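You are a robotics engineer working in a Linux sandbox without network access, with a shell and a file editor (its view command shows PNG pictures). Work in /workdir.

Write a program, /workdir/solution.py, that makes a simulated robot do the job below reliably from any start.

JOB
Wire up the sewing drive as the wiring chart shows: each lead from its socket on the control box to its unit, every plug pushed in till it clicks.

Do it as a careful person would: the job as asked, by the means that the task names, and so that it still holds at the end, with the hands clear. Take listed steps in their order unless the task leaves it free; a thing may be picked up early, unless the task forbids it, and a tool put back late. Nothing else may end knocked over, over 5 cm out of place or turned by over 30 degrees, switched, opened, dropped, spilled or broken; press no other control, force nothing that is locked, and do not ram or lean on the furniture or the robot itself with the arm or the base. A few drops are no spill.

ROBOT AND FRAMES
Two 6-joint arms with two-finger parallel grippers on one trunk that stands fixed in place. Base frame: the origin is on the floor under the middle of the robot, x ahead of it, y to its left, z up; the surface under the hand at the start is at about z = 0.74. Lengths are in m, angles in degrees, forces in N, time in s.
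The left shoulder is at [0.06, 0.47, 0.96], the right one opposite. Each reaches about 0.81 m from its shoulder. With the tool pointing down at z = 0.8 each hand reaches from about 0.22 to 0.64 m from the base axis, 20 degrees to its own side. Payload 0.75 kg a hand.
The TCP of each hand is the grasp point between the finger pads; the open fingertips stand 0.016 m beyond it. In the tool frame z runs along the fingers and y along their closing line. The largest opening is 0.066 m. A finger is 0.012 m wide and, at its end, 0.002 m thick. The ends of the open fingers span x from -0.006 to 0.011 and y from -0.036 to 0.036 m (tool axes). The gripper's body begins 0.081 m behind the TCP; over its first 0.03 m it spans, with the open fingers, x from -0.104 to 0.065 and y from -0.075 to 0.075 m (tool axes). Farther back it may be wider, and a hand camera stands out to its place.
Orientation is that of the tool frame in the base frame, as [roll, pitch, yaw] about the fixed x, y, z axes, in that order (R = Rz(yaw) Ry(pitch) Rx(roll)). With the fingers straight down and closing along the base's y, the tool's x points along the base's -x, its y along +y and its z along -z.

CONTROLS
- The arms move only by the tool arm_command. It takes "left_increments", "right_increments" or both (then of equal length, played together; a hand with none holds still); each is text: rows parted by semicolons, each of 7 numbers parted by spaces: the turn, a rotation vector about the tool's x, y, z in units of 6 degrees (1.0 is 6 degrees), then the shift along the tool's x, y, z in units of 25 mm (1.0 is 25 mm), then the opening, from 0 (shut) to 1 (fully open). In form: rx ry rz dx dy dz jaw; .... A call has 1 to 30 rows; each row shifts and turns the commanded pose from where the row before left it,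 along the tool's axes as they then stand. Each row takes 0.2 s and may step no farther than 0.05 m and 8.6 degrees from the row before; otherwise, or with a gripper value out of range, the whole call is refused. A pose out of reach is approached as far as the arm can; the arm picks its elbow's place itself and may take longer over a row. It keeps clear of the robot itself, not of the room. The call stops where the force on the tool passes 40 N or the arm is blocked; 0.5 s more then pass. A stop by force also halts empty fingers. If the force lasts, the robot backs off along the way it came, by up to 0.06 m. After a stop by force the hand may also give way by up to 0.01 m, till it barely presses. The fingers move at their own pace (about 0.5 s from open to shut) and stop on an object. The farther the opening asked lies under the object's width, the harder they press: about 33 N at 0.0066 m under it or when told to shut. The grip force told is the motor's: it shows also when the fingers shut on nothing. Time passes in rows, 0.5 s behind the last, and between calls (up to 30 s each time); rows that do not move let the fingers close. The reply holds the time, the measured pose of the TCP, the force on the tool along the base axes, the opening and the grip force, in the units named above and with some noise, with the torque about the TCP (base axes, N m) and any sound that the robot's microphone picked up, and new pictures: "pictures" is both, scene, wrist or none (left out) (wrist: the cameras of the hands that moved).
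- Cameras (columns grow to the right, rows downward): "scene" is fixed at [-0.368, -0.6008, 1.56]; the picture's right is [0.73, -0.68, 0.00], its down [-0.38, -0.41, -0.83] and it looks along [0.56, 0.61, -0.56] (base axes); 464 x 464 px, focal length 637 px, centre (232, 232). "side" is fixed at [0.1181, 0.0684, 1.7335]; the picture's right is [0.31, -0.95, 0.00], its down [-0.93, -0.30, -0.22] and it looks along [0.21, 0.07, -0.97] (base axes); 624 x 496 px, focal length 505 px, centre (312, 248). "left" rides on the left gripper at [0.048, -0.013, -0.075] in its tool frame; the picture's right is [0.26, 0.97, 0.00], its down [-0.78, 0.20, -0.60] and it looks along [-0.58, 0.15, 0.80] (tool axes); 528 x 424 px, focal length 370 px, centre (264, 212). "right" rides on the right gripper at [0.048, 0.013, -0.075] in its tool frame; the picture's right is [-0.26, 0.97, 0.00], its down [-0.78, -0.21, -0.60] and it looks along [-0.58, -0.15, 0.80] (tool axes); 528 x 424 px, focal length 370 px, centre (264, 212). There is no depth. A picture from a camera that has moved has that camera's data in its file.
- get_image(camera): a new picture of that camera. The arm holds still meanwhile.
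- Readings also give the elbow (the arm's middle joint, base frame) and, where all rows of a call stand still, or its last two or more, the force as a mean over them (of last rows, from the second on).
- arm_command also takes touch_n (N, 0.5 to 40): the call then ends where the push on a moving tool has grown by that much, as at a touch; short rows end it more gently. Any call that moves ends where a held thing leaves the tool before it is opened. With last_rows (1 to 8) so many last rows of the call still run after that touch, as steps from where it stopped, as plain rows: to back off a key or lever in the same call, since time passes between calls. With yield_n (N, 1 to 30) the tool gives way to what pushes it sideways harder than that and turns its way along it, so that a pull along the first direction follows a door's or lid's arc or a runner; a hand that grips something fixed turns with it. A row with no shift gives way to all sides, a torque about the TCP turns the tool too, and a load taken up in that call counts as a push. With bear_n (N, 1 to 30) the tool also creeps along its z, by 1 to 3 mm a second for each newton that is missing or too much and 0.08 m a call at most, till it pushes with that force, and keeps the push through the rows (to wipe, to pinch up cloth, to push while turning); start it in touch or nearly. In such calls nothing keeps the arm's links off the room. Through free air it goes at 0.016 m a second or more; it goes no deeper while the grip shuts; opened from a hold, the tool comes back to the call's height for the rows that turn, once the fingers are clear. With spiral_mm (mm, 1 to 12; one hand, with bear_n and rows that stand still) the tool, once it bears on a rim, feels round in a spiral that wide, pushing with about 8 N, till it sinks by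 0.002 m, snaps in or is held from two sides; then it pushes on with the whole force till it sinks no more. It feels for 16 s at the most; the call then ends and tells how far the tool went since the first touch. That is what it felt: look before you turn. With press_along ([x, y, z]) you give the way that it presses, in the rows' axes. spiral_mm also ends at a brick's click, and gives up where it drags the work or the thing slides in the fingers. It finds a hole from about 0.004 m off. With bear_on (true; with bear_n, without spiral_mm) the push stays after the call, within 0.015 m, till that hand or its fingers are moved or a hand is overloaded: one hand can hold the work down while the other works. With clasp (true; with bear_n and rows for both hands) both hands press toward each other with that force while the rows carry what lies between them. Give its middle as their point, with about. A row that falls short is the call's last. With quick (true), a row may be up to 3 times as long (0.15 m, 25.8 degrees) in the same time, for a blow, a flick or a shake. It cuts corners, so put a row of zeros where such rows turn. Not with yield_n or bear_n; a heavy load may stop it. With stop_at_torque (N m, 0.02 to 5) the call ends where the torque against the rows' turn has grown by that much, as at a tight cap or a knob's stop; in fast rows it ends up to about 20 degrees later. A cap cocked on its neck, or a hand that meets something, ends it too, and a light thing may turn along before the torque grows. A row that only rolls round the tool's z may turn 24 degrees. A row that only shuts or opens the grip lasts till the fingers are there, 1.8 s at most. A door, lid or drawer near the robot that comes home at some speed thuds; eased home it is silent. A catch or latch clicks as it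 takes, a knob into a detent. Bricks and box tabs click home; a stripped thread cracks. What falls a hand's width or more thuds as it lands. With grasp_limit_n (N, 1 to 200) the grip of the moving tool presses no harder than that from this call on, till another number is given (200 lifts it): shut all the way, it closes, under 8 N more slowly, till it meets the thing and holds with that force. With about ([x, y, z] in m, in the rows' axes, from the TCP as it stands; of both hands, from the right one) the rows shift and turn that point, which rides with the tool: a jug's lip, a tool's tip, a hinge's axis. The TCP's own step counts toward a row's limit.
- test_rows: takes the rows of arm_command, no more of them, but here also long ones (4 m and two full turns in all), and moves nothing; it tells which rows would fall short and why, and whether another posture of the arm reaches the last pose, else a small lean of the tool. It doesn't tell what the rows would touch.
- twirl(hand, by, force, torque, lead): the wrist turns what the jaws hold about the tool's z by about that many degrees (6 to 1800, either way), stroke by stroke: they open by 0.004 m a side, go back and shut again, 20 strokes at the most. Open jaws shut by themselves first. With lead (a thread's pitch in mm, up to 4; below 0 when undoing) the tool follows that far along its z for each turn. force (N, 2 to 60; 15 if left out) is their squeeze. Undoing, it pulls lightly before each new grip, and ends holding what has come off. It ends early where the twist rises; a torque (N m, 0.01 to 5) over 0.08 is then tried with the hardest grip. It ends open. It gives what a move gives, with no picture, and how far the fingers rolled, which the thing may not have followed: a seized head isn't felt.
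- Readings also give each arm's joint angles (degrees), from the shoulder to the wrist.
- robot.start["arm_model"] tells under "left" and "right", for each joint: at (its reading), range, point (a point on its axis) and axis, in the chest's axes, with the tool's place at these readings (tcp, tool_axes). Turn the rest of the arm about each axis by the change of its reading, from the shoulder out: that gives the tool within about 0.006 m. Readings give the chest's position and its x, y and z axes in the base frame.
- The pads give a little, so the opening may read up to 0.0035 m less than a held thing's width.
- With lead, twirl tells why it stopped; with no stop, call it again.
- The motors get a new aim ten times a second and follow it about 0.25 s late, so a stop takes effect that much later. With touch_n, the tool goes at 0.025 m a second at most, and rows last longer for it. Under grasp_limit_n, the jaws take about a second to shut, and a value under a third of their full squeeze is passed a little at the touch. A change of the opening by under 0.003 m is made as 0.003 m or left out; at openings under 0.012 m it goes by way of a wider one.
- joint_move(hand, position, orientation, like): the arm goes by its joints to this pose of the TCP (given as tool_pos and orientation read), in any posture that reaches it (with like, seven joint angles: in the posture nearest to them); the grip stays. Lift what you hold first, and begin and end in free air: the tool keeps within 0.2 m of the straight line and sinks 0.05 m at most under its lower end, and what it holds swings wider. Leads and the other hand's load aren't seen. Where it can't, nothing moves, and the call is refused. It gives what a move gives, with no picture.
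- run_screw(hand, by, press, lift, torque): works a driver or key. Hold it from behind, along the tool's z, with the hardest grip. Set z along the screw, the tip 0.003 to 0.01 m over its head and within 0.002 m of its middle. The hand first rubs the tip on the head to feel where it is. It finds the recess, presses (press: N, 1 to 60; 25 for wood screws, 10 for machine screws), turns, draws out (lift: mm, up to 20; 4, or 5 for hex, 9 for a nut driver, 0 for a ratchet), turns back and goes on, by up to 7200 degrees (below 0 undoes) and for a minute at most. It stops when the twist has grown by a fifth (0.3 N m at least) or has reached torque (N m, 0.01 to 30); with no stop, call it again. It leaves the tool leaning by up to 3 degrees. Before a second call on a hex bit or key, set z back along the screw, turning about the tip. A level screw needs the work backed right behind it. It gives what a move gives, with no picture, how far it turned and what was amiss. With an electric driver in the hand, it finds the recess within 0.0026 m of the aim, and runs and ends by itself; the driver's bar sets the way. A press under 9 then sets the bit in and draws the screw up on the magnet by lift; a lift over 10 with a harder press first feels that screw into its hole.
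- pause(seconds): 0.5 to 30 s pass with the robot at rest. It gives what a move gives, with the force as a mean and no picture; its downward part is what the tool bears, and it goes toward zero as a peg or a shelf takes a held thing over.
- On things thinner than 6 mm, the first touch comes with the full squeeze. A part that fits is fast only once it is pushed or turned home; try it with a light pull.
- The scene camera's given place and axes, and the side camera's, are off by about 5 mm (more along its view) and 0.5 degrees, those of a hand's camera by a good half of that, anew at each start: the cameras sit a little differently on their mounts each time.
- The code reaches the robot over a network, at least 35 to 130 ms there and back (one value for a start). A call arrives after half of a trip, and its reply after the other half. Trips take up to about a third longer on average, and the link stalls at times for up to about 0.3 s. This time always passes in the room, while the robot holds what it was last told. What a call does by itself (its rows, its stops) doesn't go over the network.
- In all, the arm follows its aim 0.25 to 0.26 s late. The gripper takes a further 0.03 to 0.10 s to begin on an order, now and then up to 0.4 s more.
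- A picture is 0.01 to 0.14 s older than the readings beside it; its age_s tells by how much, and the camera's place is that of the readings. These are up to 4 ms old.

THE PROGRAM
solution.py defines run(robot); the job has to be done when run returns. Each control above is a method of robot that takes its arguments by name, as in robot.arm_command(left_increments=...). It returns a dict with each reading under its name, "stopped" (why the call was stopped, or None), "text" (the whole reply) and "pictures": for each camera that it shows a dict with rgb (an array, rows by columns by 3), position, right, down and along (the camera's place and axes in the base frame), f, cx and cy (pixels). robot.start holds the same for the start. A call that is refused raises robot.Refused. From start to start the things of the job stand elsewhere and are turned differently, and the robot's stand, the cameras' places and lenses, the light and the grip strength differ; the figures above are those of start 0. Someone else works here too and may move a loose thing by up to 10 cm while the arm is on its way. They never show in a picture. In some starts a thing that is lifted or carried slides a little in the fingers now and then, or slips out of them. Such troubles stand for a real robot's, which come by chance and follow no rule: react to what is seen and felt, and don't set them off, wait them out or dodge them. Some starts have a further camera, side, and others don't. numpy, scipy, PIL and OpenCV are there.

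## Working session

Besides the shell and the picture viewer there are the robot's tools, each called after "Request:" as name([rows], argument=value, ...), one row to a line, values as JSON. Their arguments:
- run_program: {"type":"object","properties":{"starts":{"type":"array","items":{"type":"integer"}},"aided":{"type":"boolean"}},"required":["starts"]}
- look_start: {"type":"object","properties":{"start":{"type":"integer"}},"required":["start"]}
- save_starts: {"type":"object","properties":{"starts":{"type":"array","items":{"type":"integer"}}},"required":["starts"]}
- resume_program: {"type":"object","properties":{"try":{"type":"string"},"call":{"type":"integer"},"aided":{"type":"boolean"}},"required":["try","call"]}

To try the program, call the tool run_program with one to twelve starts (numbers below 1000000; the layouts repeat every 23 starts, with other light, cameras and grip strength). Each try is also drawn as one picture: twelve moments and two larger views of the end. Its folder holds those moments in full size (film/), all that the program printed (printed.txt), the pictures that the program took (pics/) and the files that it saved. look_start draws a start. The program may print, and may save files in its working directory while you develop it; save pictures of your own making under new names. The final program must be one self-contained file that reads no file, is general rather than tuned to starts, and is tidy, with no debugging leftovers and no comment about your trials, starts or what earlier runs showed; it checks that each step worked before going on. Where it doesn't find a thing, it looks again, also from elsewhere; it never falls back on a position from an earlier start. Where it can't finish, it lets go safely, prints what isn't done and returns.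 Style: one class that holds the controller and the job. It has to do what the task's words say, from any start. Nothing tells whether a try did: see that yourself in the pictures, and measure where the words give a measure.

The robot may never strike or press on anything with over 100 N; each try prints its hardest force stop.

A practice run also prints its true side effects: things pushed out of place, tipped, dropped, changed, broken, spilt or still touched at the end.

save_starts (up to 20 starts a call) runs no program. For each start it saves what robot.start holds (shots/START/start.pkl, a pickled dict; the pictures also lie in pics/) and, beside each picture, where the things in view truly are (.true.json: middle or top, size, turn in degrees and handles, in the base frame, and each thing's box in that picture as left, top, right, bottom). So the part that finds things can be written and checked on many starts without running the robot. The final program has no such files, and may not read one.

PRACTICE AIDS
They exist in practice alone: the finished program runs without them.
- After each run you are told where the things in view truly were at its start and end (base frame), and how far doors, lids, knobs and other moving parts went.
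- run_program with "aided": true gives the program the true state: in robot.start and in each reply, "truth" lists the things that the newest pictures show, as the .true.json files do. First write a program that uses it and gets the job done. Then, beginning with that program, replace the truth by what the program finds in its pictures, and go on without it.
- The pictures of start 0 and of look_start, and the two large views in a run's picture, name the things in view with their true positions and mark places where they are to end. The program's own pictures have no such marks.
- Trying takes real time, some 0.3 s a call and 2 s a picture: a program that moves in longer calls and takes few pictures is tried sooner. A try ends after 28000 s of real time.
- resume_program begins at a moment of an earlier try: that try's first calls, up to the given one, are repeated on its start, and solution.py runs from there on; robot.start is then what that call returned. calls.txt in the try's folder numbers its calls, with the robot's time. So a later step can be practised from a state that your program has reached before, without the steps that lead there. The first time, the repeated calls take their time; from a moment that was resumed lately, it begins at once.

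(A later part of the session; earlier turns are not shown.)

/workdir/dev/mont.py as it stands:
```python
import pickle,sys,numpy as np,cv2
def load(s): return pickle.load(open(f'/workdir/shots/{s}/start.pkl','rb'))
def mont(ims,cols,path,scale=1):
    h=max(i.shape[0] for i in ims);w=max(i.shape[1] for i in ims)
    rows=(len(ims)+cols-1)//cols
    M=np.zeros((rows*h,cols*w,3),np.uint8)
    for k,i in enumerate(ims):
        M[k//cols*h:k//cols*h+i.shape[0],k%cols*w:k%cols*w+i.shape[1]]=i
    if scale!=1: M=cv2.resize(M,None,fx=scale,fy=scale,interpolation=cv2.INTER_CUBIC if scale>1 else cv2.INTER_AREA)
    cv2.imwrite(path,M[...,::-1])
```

```bash
cd /workdir; grep -n "    def " solution.py | sed -n 1,200p; sed -n 1480,1760p solution.py
```

```text
268:    def __init__(self, robot):
293:    def set_up_arm(self, hand):
313:    def forward(self, hand, joints):
322:    def inverse(self, hand, tcp, axes):
336:    def joint_room(joints):
340:    def read_joints(self, hand):
344:    def joints(self, hand):
348:    def pose(self, hand):
351:    def place_of(self, hand, point):
356:    def jacobian(self, hand, point):
364:    def send(self, hand, aims):
383:    def follow(self, hand, path):
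399:    def strain(self, hand):
403:    def hang_free(self, hand):
408:    def relax(self, hand):
413:    def lead(self, hand, path):
424:    def measure_play(self, hand):
435:    def straight_path(self, hand, start, tcp, axes, step):
443:    def joint_path(self, hand, start, goal, step=0.03, degrees=6.0):
450:    def move(self, hand, tcp, axes, step=0.012):
454:    def shift(self, hand, *offsets):
462:    def steer(self, hand, point, goal):
467:    def set_jaw(self, hand, width):
473:    def in_row(self, points):
477:    def clearance(self, tcp, axes, points):
487:    def travel(self, hand, goal):
508:    def park(self, hand):
514:    def picture_axes(picture):
517:    def look(self, hand):
528:    def look_at_leads(self, hand):
533:    def add_tints(self, view):
545:    def face_on(self, view, image, middle, yaw, size, pitch, lean=0.0):
555:    def mount(self, hand):
560:    def place_camera(self, view):
567:    def project(self, view, points):
572:    def rays(self, view, pixels):
576:    def on_level(self, view, pixels, height):
581:    def free_pixels(self, view, margin=3):
590:    def survey_views_of(self, hand):
593:    def finger_outline(self, view):
605:    def calibrate_mount(self, hand):
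610:        def misfit(shift):
625:    def calibrate_white(self, hand):
634:    def finger_misfit(self, view):
638:    def add_survey_view(self, view):
656:    def match_misfit(self, match):
663:    def calibrate(self, scales):
668:        def misfit(errors):
693:    def vantage(self, hand, target, distance, yaw, lean, roll):
708:    def reach_cost(self, hand, tcp, axes):
715:    def find_row(self):
729:    def survey(self, middle):
749:    def socket_likeness(self, view, housing, middle, yaw, size, pitch):
757:    def place_row(self, row):
763:    def socket_votes(self, housing, middle, half):
769:    def find_sockets(self, middle):
791:    def sight_socket(self, view, socket, reach):
804:    def chart_scores(self, view, middle):
817:    def take_wiring(self, scores):
827:    def read_chart(self):
846:    def seated_plug(self, socket):
850:    def loose_plugs(self, view):
872:    def match_plugs(colour, share, dark):
880:        def mean_over(image, along, across):
895:    def outline(self, view, plug, shape, count):
908:    def plug_edges(self, view, plug, reach):
924:    def fit_plug(self, plug, views, normal, level, slack):
928:        def misses(change):
934:        def misfit(change):
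951:    def scan_table(self):
975:    def sort_out(self, seen):
993:    def trace_cord(self, plug):
1006:    def course_of(self, colour):
1017:    def cover(self, colour, other, places):
1030:    def clutter(self, plug):
1048:    def mean_share(self, points, colours):
1057:    def map_round(self, plug):
1064:    def plugs_of(self, colour):
1067:    def sockets_of(self, colour):
1070:    def open_sockets(self, colour):
1076:    def hand_for(socket):
1080:    def tightness(self, tcp, axes, width, wish):
1085:    def insertion_pose(self, hand, held, socket):
1094:    def arch_gap(self, colour, points):
1102:    def caught(self, colour, centre, axis, margin=0.0):
1107:    def setbacks(self, colour):
1110:    def wired_leads(self):
1113:    def hindrance(self, plug, shift, socket=None):
1124:    def on_bench(self, points):
1129:    def grip_poses(self, hand, plug, goal, heading, socket):
1160:    def draw_cost(self, hand, plug, goal, tcp, axes, draw):
1173:    def grasp_at(self, hand, plug, goal, heading, draws, socket=None):
1187:    def body_grasp(self, hand, plug, socket=None):
1199:    def cord_grasp(self, hand, plug):
1215:    def best_grasp(self, hands, plug, socket):
1227:    def mate_of(self, plug):
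1232:    def foreign_cords(self, colour):
1243:    def cord_cost(self, plug, socket, spots, ahead):
1266:    def spot_cost(self, plug, socket, spots, yaw):
1288:    def best_spot(self, hand, held, plug, socket):
1308:    def pairs_of(self, colour):
1316:    def in_the_way(self, colour):
1321:    def choose_lead(self):
1325:        def trouble(order):
1342:    def step(plug, socket, due, aside=0.0):
1347:    def freeing_step(self, lower):
1367:    def wiring_step(self, colour):
1378:    def next_step(self):
1400:    def close_views(self, hand, target, yaw):
1407:    def find_again(self, view, plug, within):
1416:    def find_aloft(self, view, plug):
1432:    def inspect(self, hand, plug, yaw):
1444:    def grip(self, plug, grasp):
1478:    def pick(self, plug, grasp):
1485:    def see_held(self, hand):
1498:    def let_go(self, hand):
1508:    def lay_down(self, hand, plug, socket):
1518:    def line_up(self, hand, socket):
1539:    def pin_tip(self, hand):
1543:    def enter(self, hand, socket, hole):
1558:    def push_home(self, hand, hole, axes):
1580:    def depth_in(self, socket, tip):
1585:    def insert(self, hand, socket):
1611:    def check(self, socket):
1625:    def secure(self, socket):
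1639:    def release(self, hand, plug, socket):
1649:    def work_on(self, plug, socket):
1670:    def find_drive(self):
1683:    def secure_all(self, sockets):
1693:    def doubtful_sockets(self):
1699:    def take_step(self):
1713:    def wire_up(self):
1720:    def attempt(self, action, otherwise=False):
1733:    def run(self):
        hand, fingers = grasp.hand, grasp.axes[:, 2]
        if not self.grip(plug, grasp) or grasp.draw.any() and not self.shift(hand, 0.003 * UP, grasp.draw):
            return False
        return not grasp.by_body or self.shift(hand, -0.065 * fingers) and self.see_held(hand) is not None

    def see_held(self, hand):
        """Measure how the held plug lies in the fingers; gives the view, or None if it isn't there."""
        held = self.arms[hand].held
        view = self.look_at_leads(hand)
        for slid in (0.0, -0.006, 0.006):
            centre = view.tcp + view.tool @ (held.centre * [1, 0, 1] + slid * held.axis)
            plug = SimpleNamespace(colour=held.colour, centre=centre, axis=view.tool @ held.axis)
            if self.fit_plug(plug, [view], view.tool[:, 1], view.tcp @ view.tool[:, 1], 0.0015):
                held.centre, held.axis = (plug.centre - view.tcp) @ view.tool, plug.axis @ view.tool
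                fill_hull(view.free, self.project(view, plug_points(plug, ((-0.026, 0.008), (0.018, 0.008)))), 0)
                return view
        return None

    def let_go(self, hand):
        """Open the fingers step by step as they draw off, so that the plug can't stay wedged between them."""
        self.arms[hand].held = None
        fingers = self.pose(hand)[1][:, 2]
        self.set_jaw(hand, RELEASE_WIDTH)
        self.shift(hand, -0.01 * fingers)
        self.set_jaw(hand, 0.042)
        self.shift(hand, -0.035 * fingers, [-0.01, 0.0, 0.025])
        self.set_jaw(hand, JAW_SPAN)

    def lay_down(self, hand, plug, socket):
        """Carry the held plug to a free spot, or as far as its cord lets it go, and lower it onto the table."""
        tcp, axes = self.best_spot(hand, self.arms[hand].held, plug, socket)
        if not self.travel(hand, self.inverse(hand, tcp + HOVER * UP, axes)):
            here, axes = self.pose(hand)
            tcp = np.r_[min(here[0], self.row[0] - 0.07), here[1], tcp[2] + 0.004]
        if self.move(hand, tcp + 0.012 * UP, axes):
            for height in (0.005, 0.0):
                self.steer(hand, np.zeros(3), tcp + height * UP)

    def line_up(self, hand, socket):
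        """Bring the held plug square in front of a socket; gives the hole's place as this hand sees it from there."""
        held, inward = self.arms[hand].held, heading_vector(self.row[2])
        for _ in range(3):
            axes, cost = self.insertion_pose(hand, held, socket)
            front = socket.place - 0.026 * inward - axes @ self.pin_tip(hand)
            if cost > 8 or not self.travel(hand, self.inverse(hand, front - 0.018 * inward + 0.022 * UP, axes)):
                return None
            if not (self.move(hand, front - 0.012 * inward, axes) and self.move(hand, front, axes, 0.006)):
                return None
            view = self.see_held(hand)
            if view is None:
                return None
            if view.tool @ held.axis @ inward > np.cos(np.radians(2.5)):
                break
        pixel = self.sight_socket(view, socket, 0.003)
        if pixel is None:
            return socket.place
        ray = self.rays(view, pixel)
        return view.eye + ray * ((socket.place - view.eye) @ inward) / (ray @ inward)

    def pin_tip(self, hand):
        held = self.arms[hand].held
        return held.centre + PIN_TIP * held.axis

    def enter(self, hand, socket, hole):
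        """Lead the pin into the hole by the large joints alone, with the wrist set so that the plug arrives square."""
        inward, tip = heading_vector(self.row[2]), self.pin_tip(hand)
        axes = self.insertion_pose(hand, self.arms[hand].held, socket)[0]
        joints = self.inverse(hand, hole + 0.003 * inward - axes @ tip, axes)
        joints[:3] -= np.linalg.solve(self.jacobian(hand, tip)[:, :3], 0.018 * inward)
        if not self.move(hand, *self.forward(hand, joints), 0.004):
            return False
        for depth in (-0.011, -0.007, -0.004, -0.001, 0.0015, 0.0035):
            if not self.steer(hand, tip, hole + depth * inward):
                return False
            if depth > -0.002 and depth - (self.place_of(hand, tip) - hole) @ inward > 0.0012:
                break
        return True

    def push_home(self, hand, hole, axes):
        """Push straight, harder and harder and with a little wiggle against the friction, till the plug clicks."""
        arm, inward, tip, clicks = self.arms[hand], heading_vector(self.row[2]), self.pin_tip(hand), self.clicks
        for step in range(30):
            miss = self.place_of(hand, tip) - hole
            depth = miss @ inward
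            if self.clicks > clicks or np.linalg.norm(miss - depth * inward) > 0.005 or depth > 0.016:
                break
            if np.linalg.norm(self.now[hand + "_contact_force"]) > 35 or step > 12 and depth < 0.0025:
                break
            wiggle = np.radians(2.5 * (-1)**(step // 2) * inward + 1.3 * (-1)**((step + 1) // 2) * UP) * (step > 6)
            facing = turn(wiggle) @ axes
            on_line = self.inverse(hand, hole + depth * inward - facing @ tip, facing)
            push = (1.0 if step > 6 else 2.0) * inward
            aim = arm.aim + on_line - self.joints(hand) + push @ self.jacobian(hand, tip) / STIFFNESS
            waist = self.read_joints(hand)[0]
            aim[0] = np.clip(aim[0], waist - WAIST_LAG, waist + WAIST_LAG)
            if not self.send(hand, [aim]):
                break
        self.relax(hand)
        return self.clicks > clicks

    def depth_in(self, socket, tip):
        """How deep a pin's tip is in a socket; nothing if it is beside the hole."""
        miss = (tip - socket.place) @ turn(UP * np.radians(self.row[2]))
        return miss[0] if np.linalg.norm(miss[1:]) < 0.003 else 0.0

    def insert(self, hand, socket):
        """Push the held plug into a socket, looking at it anew after each push that doesn't bring it home."""
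        inward = heading_vector(self.row[2])
        for _ in range(4):
            tip = self.place_of(hand, self.pin_tip(hand))
            if self.depth_in(socket, tip) > 0.0025:
                hole = tip - self.depth_in(socket, tip) * inward
                axes, cost = self.insertion_pose(hand, self.arms[hand].held, socket)
                if cost > 8 or not self.move(hand, tip - axes @ self.pin_tip(hand), axes):
                    break
            else:
                hole = self.line_up(hand, socket)
                if hole is None or not self.enter(hand, socket, hole):
                    break
                axes = self.pose(hand)[1]
            socket.wired = self.push_home(hand, hole, axes)
            if socket.wired or self.see_held(hand) is None:
                break
            depth = self.depth_in(socket, self.place_of(hand, self.pin_tip(hand)))
            socket.wired = depth > PIN_LENGTH - 0.001
            if socket.wired:
                break
            if depth <= 0.0025:
                self.shift(hand, -0.03 * inward)
        return socket.wired

    def check(self, socket):
        """See whether a socket has its plug fully in; gives the plug if that is only part of the way in."""
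        target = socket.place - 0.02 * heading_vector(self.row[2])
        for view in self.close_views(self.hand_for(socket), target, self.row[2]):
            plug = self.seated_plug(socket)
            if self.fit_plug(plug, [view], UP, SOCKET_Z, 0.0005):
                depth = self.depth_in(socket, plug.centre + PIN_TIP * plug.axis)
                socket.wired &= bool(depth > PIN_LENGTH - 0.003)
                return None if socket.wired else plug
            if self.sight_socket(view, socket, 0.002) is not None:
                socket.wired = False
                break
        return None

    def secure(self, socket):
        """Check a socket, and push its plug on if that stands out."""
        hand = self.hand_for(socket)
        plug = self.check(socket)
        if not plug:
            return
        plug.clutter, plug.due, plug.aside = np.zeros((0, 3)), True, np.zeros(3)
        goal = plug.centre - 0.002 * plug.axis
        grasp = self.grasp_at(hand, plug, goal, heading_of(plug.axis), [(np.zeros(3), 0.0)], socket)
        if grasp.cost < 8:
            if self.grip(plug, grasp) and self.see_held(hand) is not None:
                self.insert(hand, socket)
            self.release(hand, plug, socket)

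    def release(self, hand, plug, socket):
        """Leave a plug in its socket, or else lay it on the table."""
        held = self.arms[hand].held and self.now[hand + "_width"] > 1.5 * PLUG_RADIUS
        if held and not socket.wired and self.pose(hand)[0][2] > TABLE + 0.03:
            if self.depth_in(socket, self.place_of(hand, self.pin_tip(hand))) > 0:
                self.shift(hand, -0.03 * heading_vector(self.row[2]))
                self.see_held(hand)
            self.lay_down(hand, plug, socket)
        self.let_go(hand)

    def work_on(self, plug, socket):
        """Push a plug into its socket, or else move it to a better place."""
        grasp, done = self.best_grasp(SIDE, plug, socket), False
        hand = grasp.hand if grasp else "left" if plug.centre[1] > 0 else "right"
        yaw = heading_of(-grasp.axes[:, 0]) if grasp else 0.0
        if self.inspect(hand, plug, yaw) and (grasp := self.best_grasp([hand], plug, socket)):
            try:
                picked = self.pick(plug, grasp)
                done = picked and (not grasp.socket or self.insert(hand, socket))
            finally:
                self.release(hand, plug, socket)
            if picked and not done:
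                self.secure(socket)
        self.park(hand)
        if done or socket.wired:
            socket.misses, socket.moves = 0, socket.moves + plug.due
        else:
            socket.misses, socket.setbacks = socket.misses + 1, socket.setbacks + 1

    # ---- The job ----

    def find_drive(self):
        """Find the row of sockets and calibrate both arms on it."""
        self.survey_views, self.matches, self.sightings = [], [], []
        for hand in SIDE:
            self.park(hand)
        middle = self.find_row()
        self.park("right")
        if middle is None or not self.survey(middle) or not self.find_sockets(middle):
            return False
        for hand in SIDE:
            self.calibrate_white(hand)
        return True

    def secure_all(self, sockets):
        """Check these sockets from close by, and push on any plug that stands out."""
        for hand in SIDE:
            own = [socket for socket in sockets if self.hand_for(socket) == hand]
            for socket in sorted(own, key=lambda socket: socket.along):
                self.secure(socket)
            if own:
                self.park(hand)
        return all(socket.wired for socket in sockets)

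    def doubtful_sockets(self):
        """The wired sockets at which the last look over the table didn't show their plugs."""
        core = (-0.008, 0.002), (0.008, 0.002)
        return [socket for socket in self.sockets.values() if socket.wired
                and self.mean_share(plug_points(self.seated_plug(socket), core)[None], [socket.colour]).mean() < 0.35]

    def take_step(self):
        """Look over the table and do the next step; false if there is none left to do."""
        sockets = list(self.sockets.values())
        if all(socket.wired for socket in sockets) and self.secure_all(sockets):
            return False
        self.scan_table()
        if not self.secure_all(self.doubtful_sockets()):
            return True
        if self.plugs:
            self.work_on(*self.next_step())
            return True
        self.blank_looks += 1
        return not self.secure_all(sockets) and self.blank_looks <= 3

    def wire_up(self):
        """Do one step after the other, till all is wired or nothing helps any more."""
        for _ in range(60):
            if not self.attempt(self.take_step, otherwise=True):
                return
        self.attempt(lambda: self.secure_all(list(self.sockets.values())))

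    def attempt(self, action, otherwise=False):
        """Do a part of the job; if a move is refused or a fit breaks down, let go and get the hands clear."""
        try:
            return action()
        except (self.robot.Refused, ValueError, cv2.error) as trouble:
            print("A step was broken off:", trouble)
            for hand, arm in self.arms.items():
                if arm.held:
                    self.let_go(hand)
                self.set_jaw(hand, JAW_SPAN)
                self.park(hand)
            return otherwise

    def run(self):
        """Do the job, and print whatever is left undone."""
        if not any(self.attempt(self.find_drive) for _ in range(3)):
            print("The sewing drive's sockets were not found.")
        elif not any(self.attempt(self.read_chart) for _ in range(2)):
            print("The wiring chart could not be read.")
        else:
            self.wire_up()
        for socket in self.sockets.values():
            if not socket.wired:
                print(f"Not done: no lead is plugged into {socket.name}.")


def run(robot):
    Job(robot).run()
```

```bash
cd /workdir/dev; for s in $(seq 100 111); do python3 top2.py 037_start$s 1 0.5 0.05 0 | cut -d' ' -f1 | tr '\n' ' '; done; echo; for s in $(seq 112 122); do python3 top2.py 038_start$s 1 0.5 0.05 0 | cut -d' ' -f1 | tr '\n' ' '; done; echo; python3 top2.py 038_start113 3 0.5 0.1 0
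```

```text
12 20 15 16 11 13 15 12 14 15 13 14 
13 23 14 19 19 13 12 12 17 14 15 
23 [('072', 14), ('147', 8), ('226', 8), ('289', 8), ('342', 8), ('415', 8), ('494', 8), ('545', 8), ('600', 8), ('655', 8), ('723', 8), ('778', 8), ('832', 8), ('888', 8), ('941', 4), ('995', 4), ('1045', 4), ('1107', 4), ('1151', 4), ('1214', 4), ('1258', 8), ('1329', 4), ('1396', 4)]
```

```bash
cd /workdir/dev; python3 top2.py 038_start113 4 0.5 0.1 "*range(23)" >/dev/null
```

```text
(no output)
```

View /workdir/v/a.png

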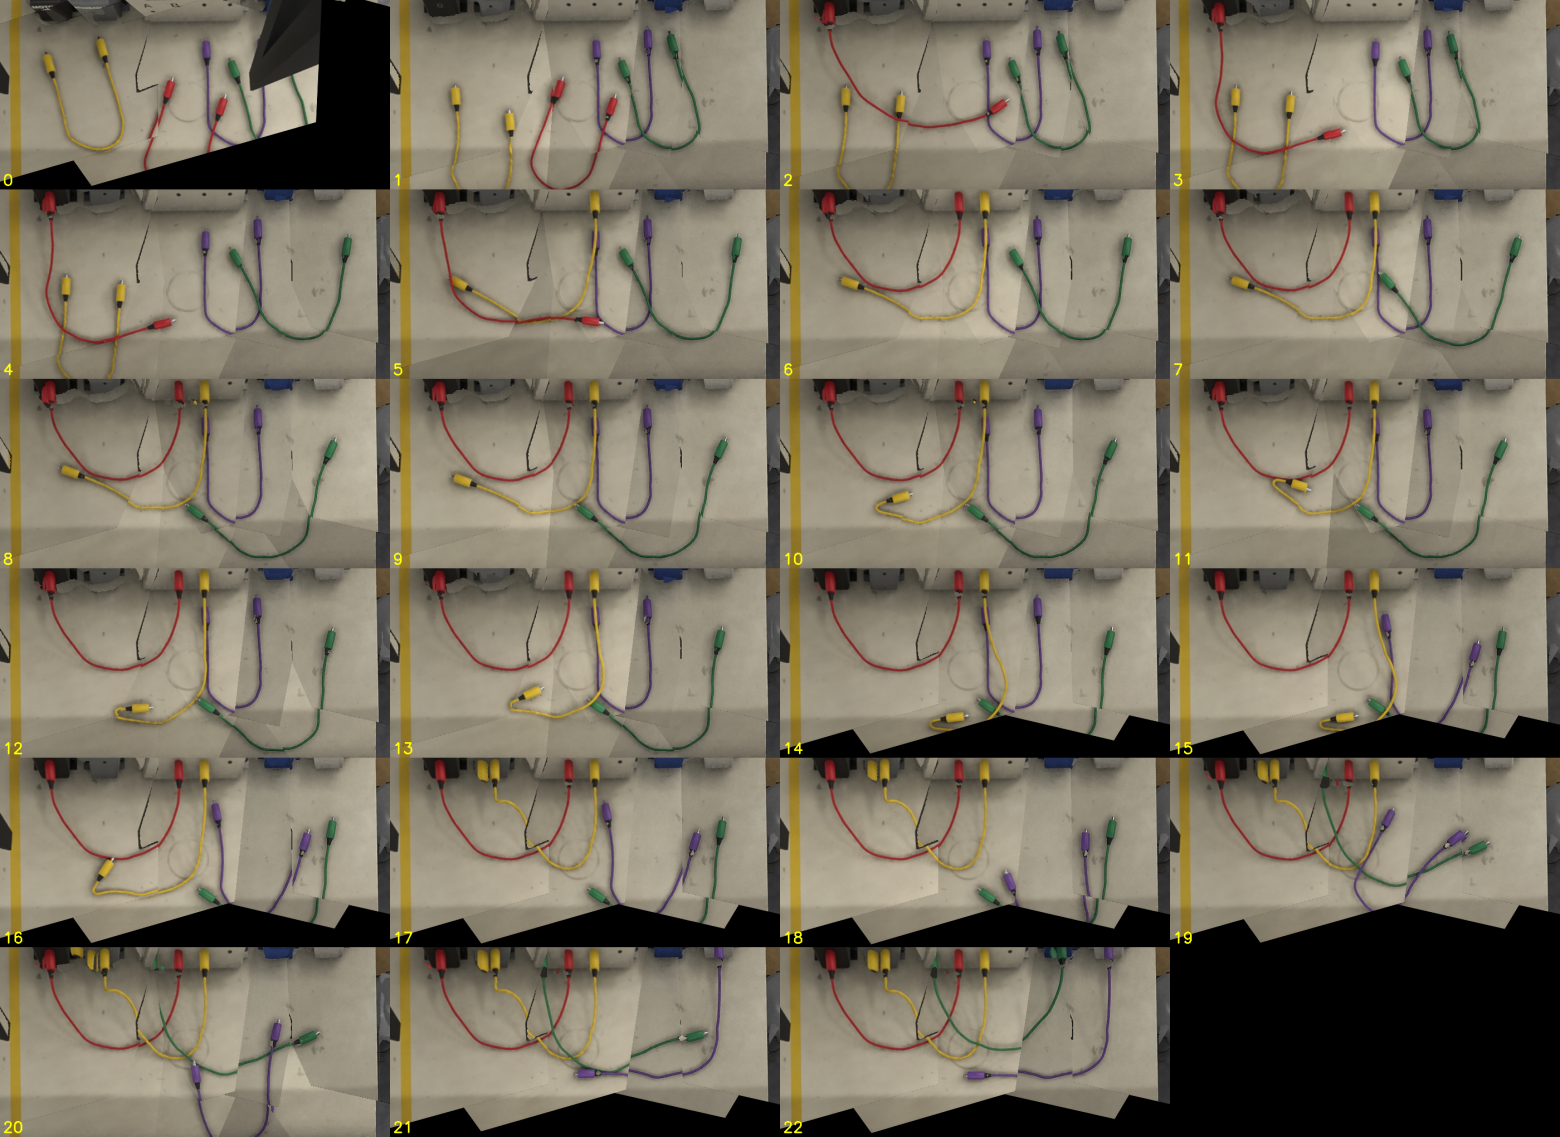

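```bash
cd /workdir; cmp solution.py runs/038_start122/solution.py && cmp solution.py runs/037_start100/solution.py && echo "same file in all 23 tries"; python3 -m py_compile solution.py && echo compiles; grep -nEi "open\(|truth|pickle|imwrite|imread|np\.(load|save)|trial|debug|TODO|sleep" solution.py; grep -c "^class " solution.py; grep -n "print(" solution.py
```

```text
same file in all 23 tries
compiles
1
1725:            print("A step was broken off:", trouble)
1736:            print("The sewing drive's sockets were not found.")
1738:            print("The wiring chart could not be read.")
1743:                print(f"Not done: no lead is plugged into {socket.name}.")
```

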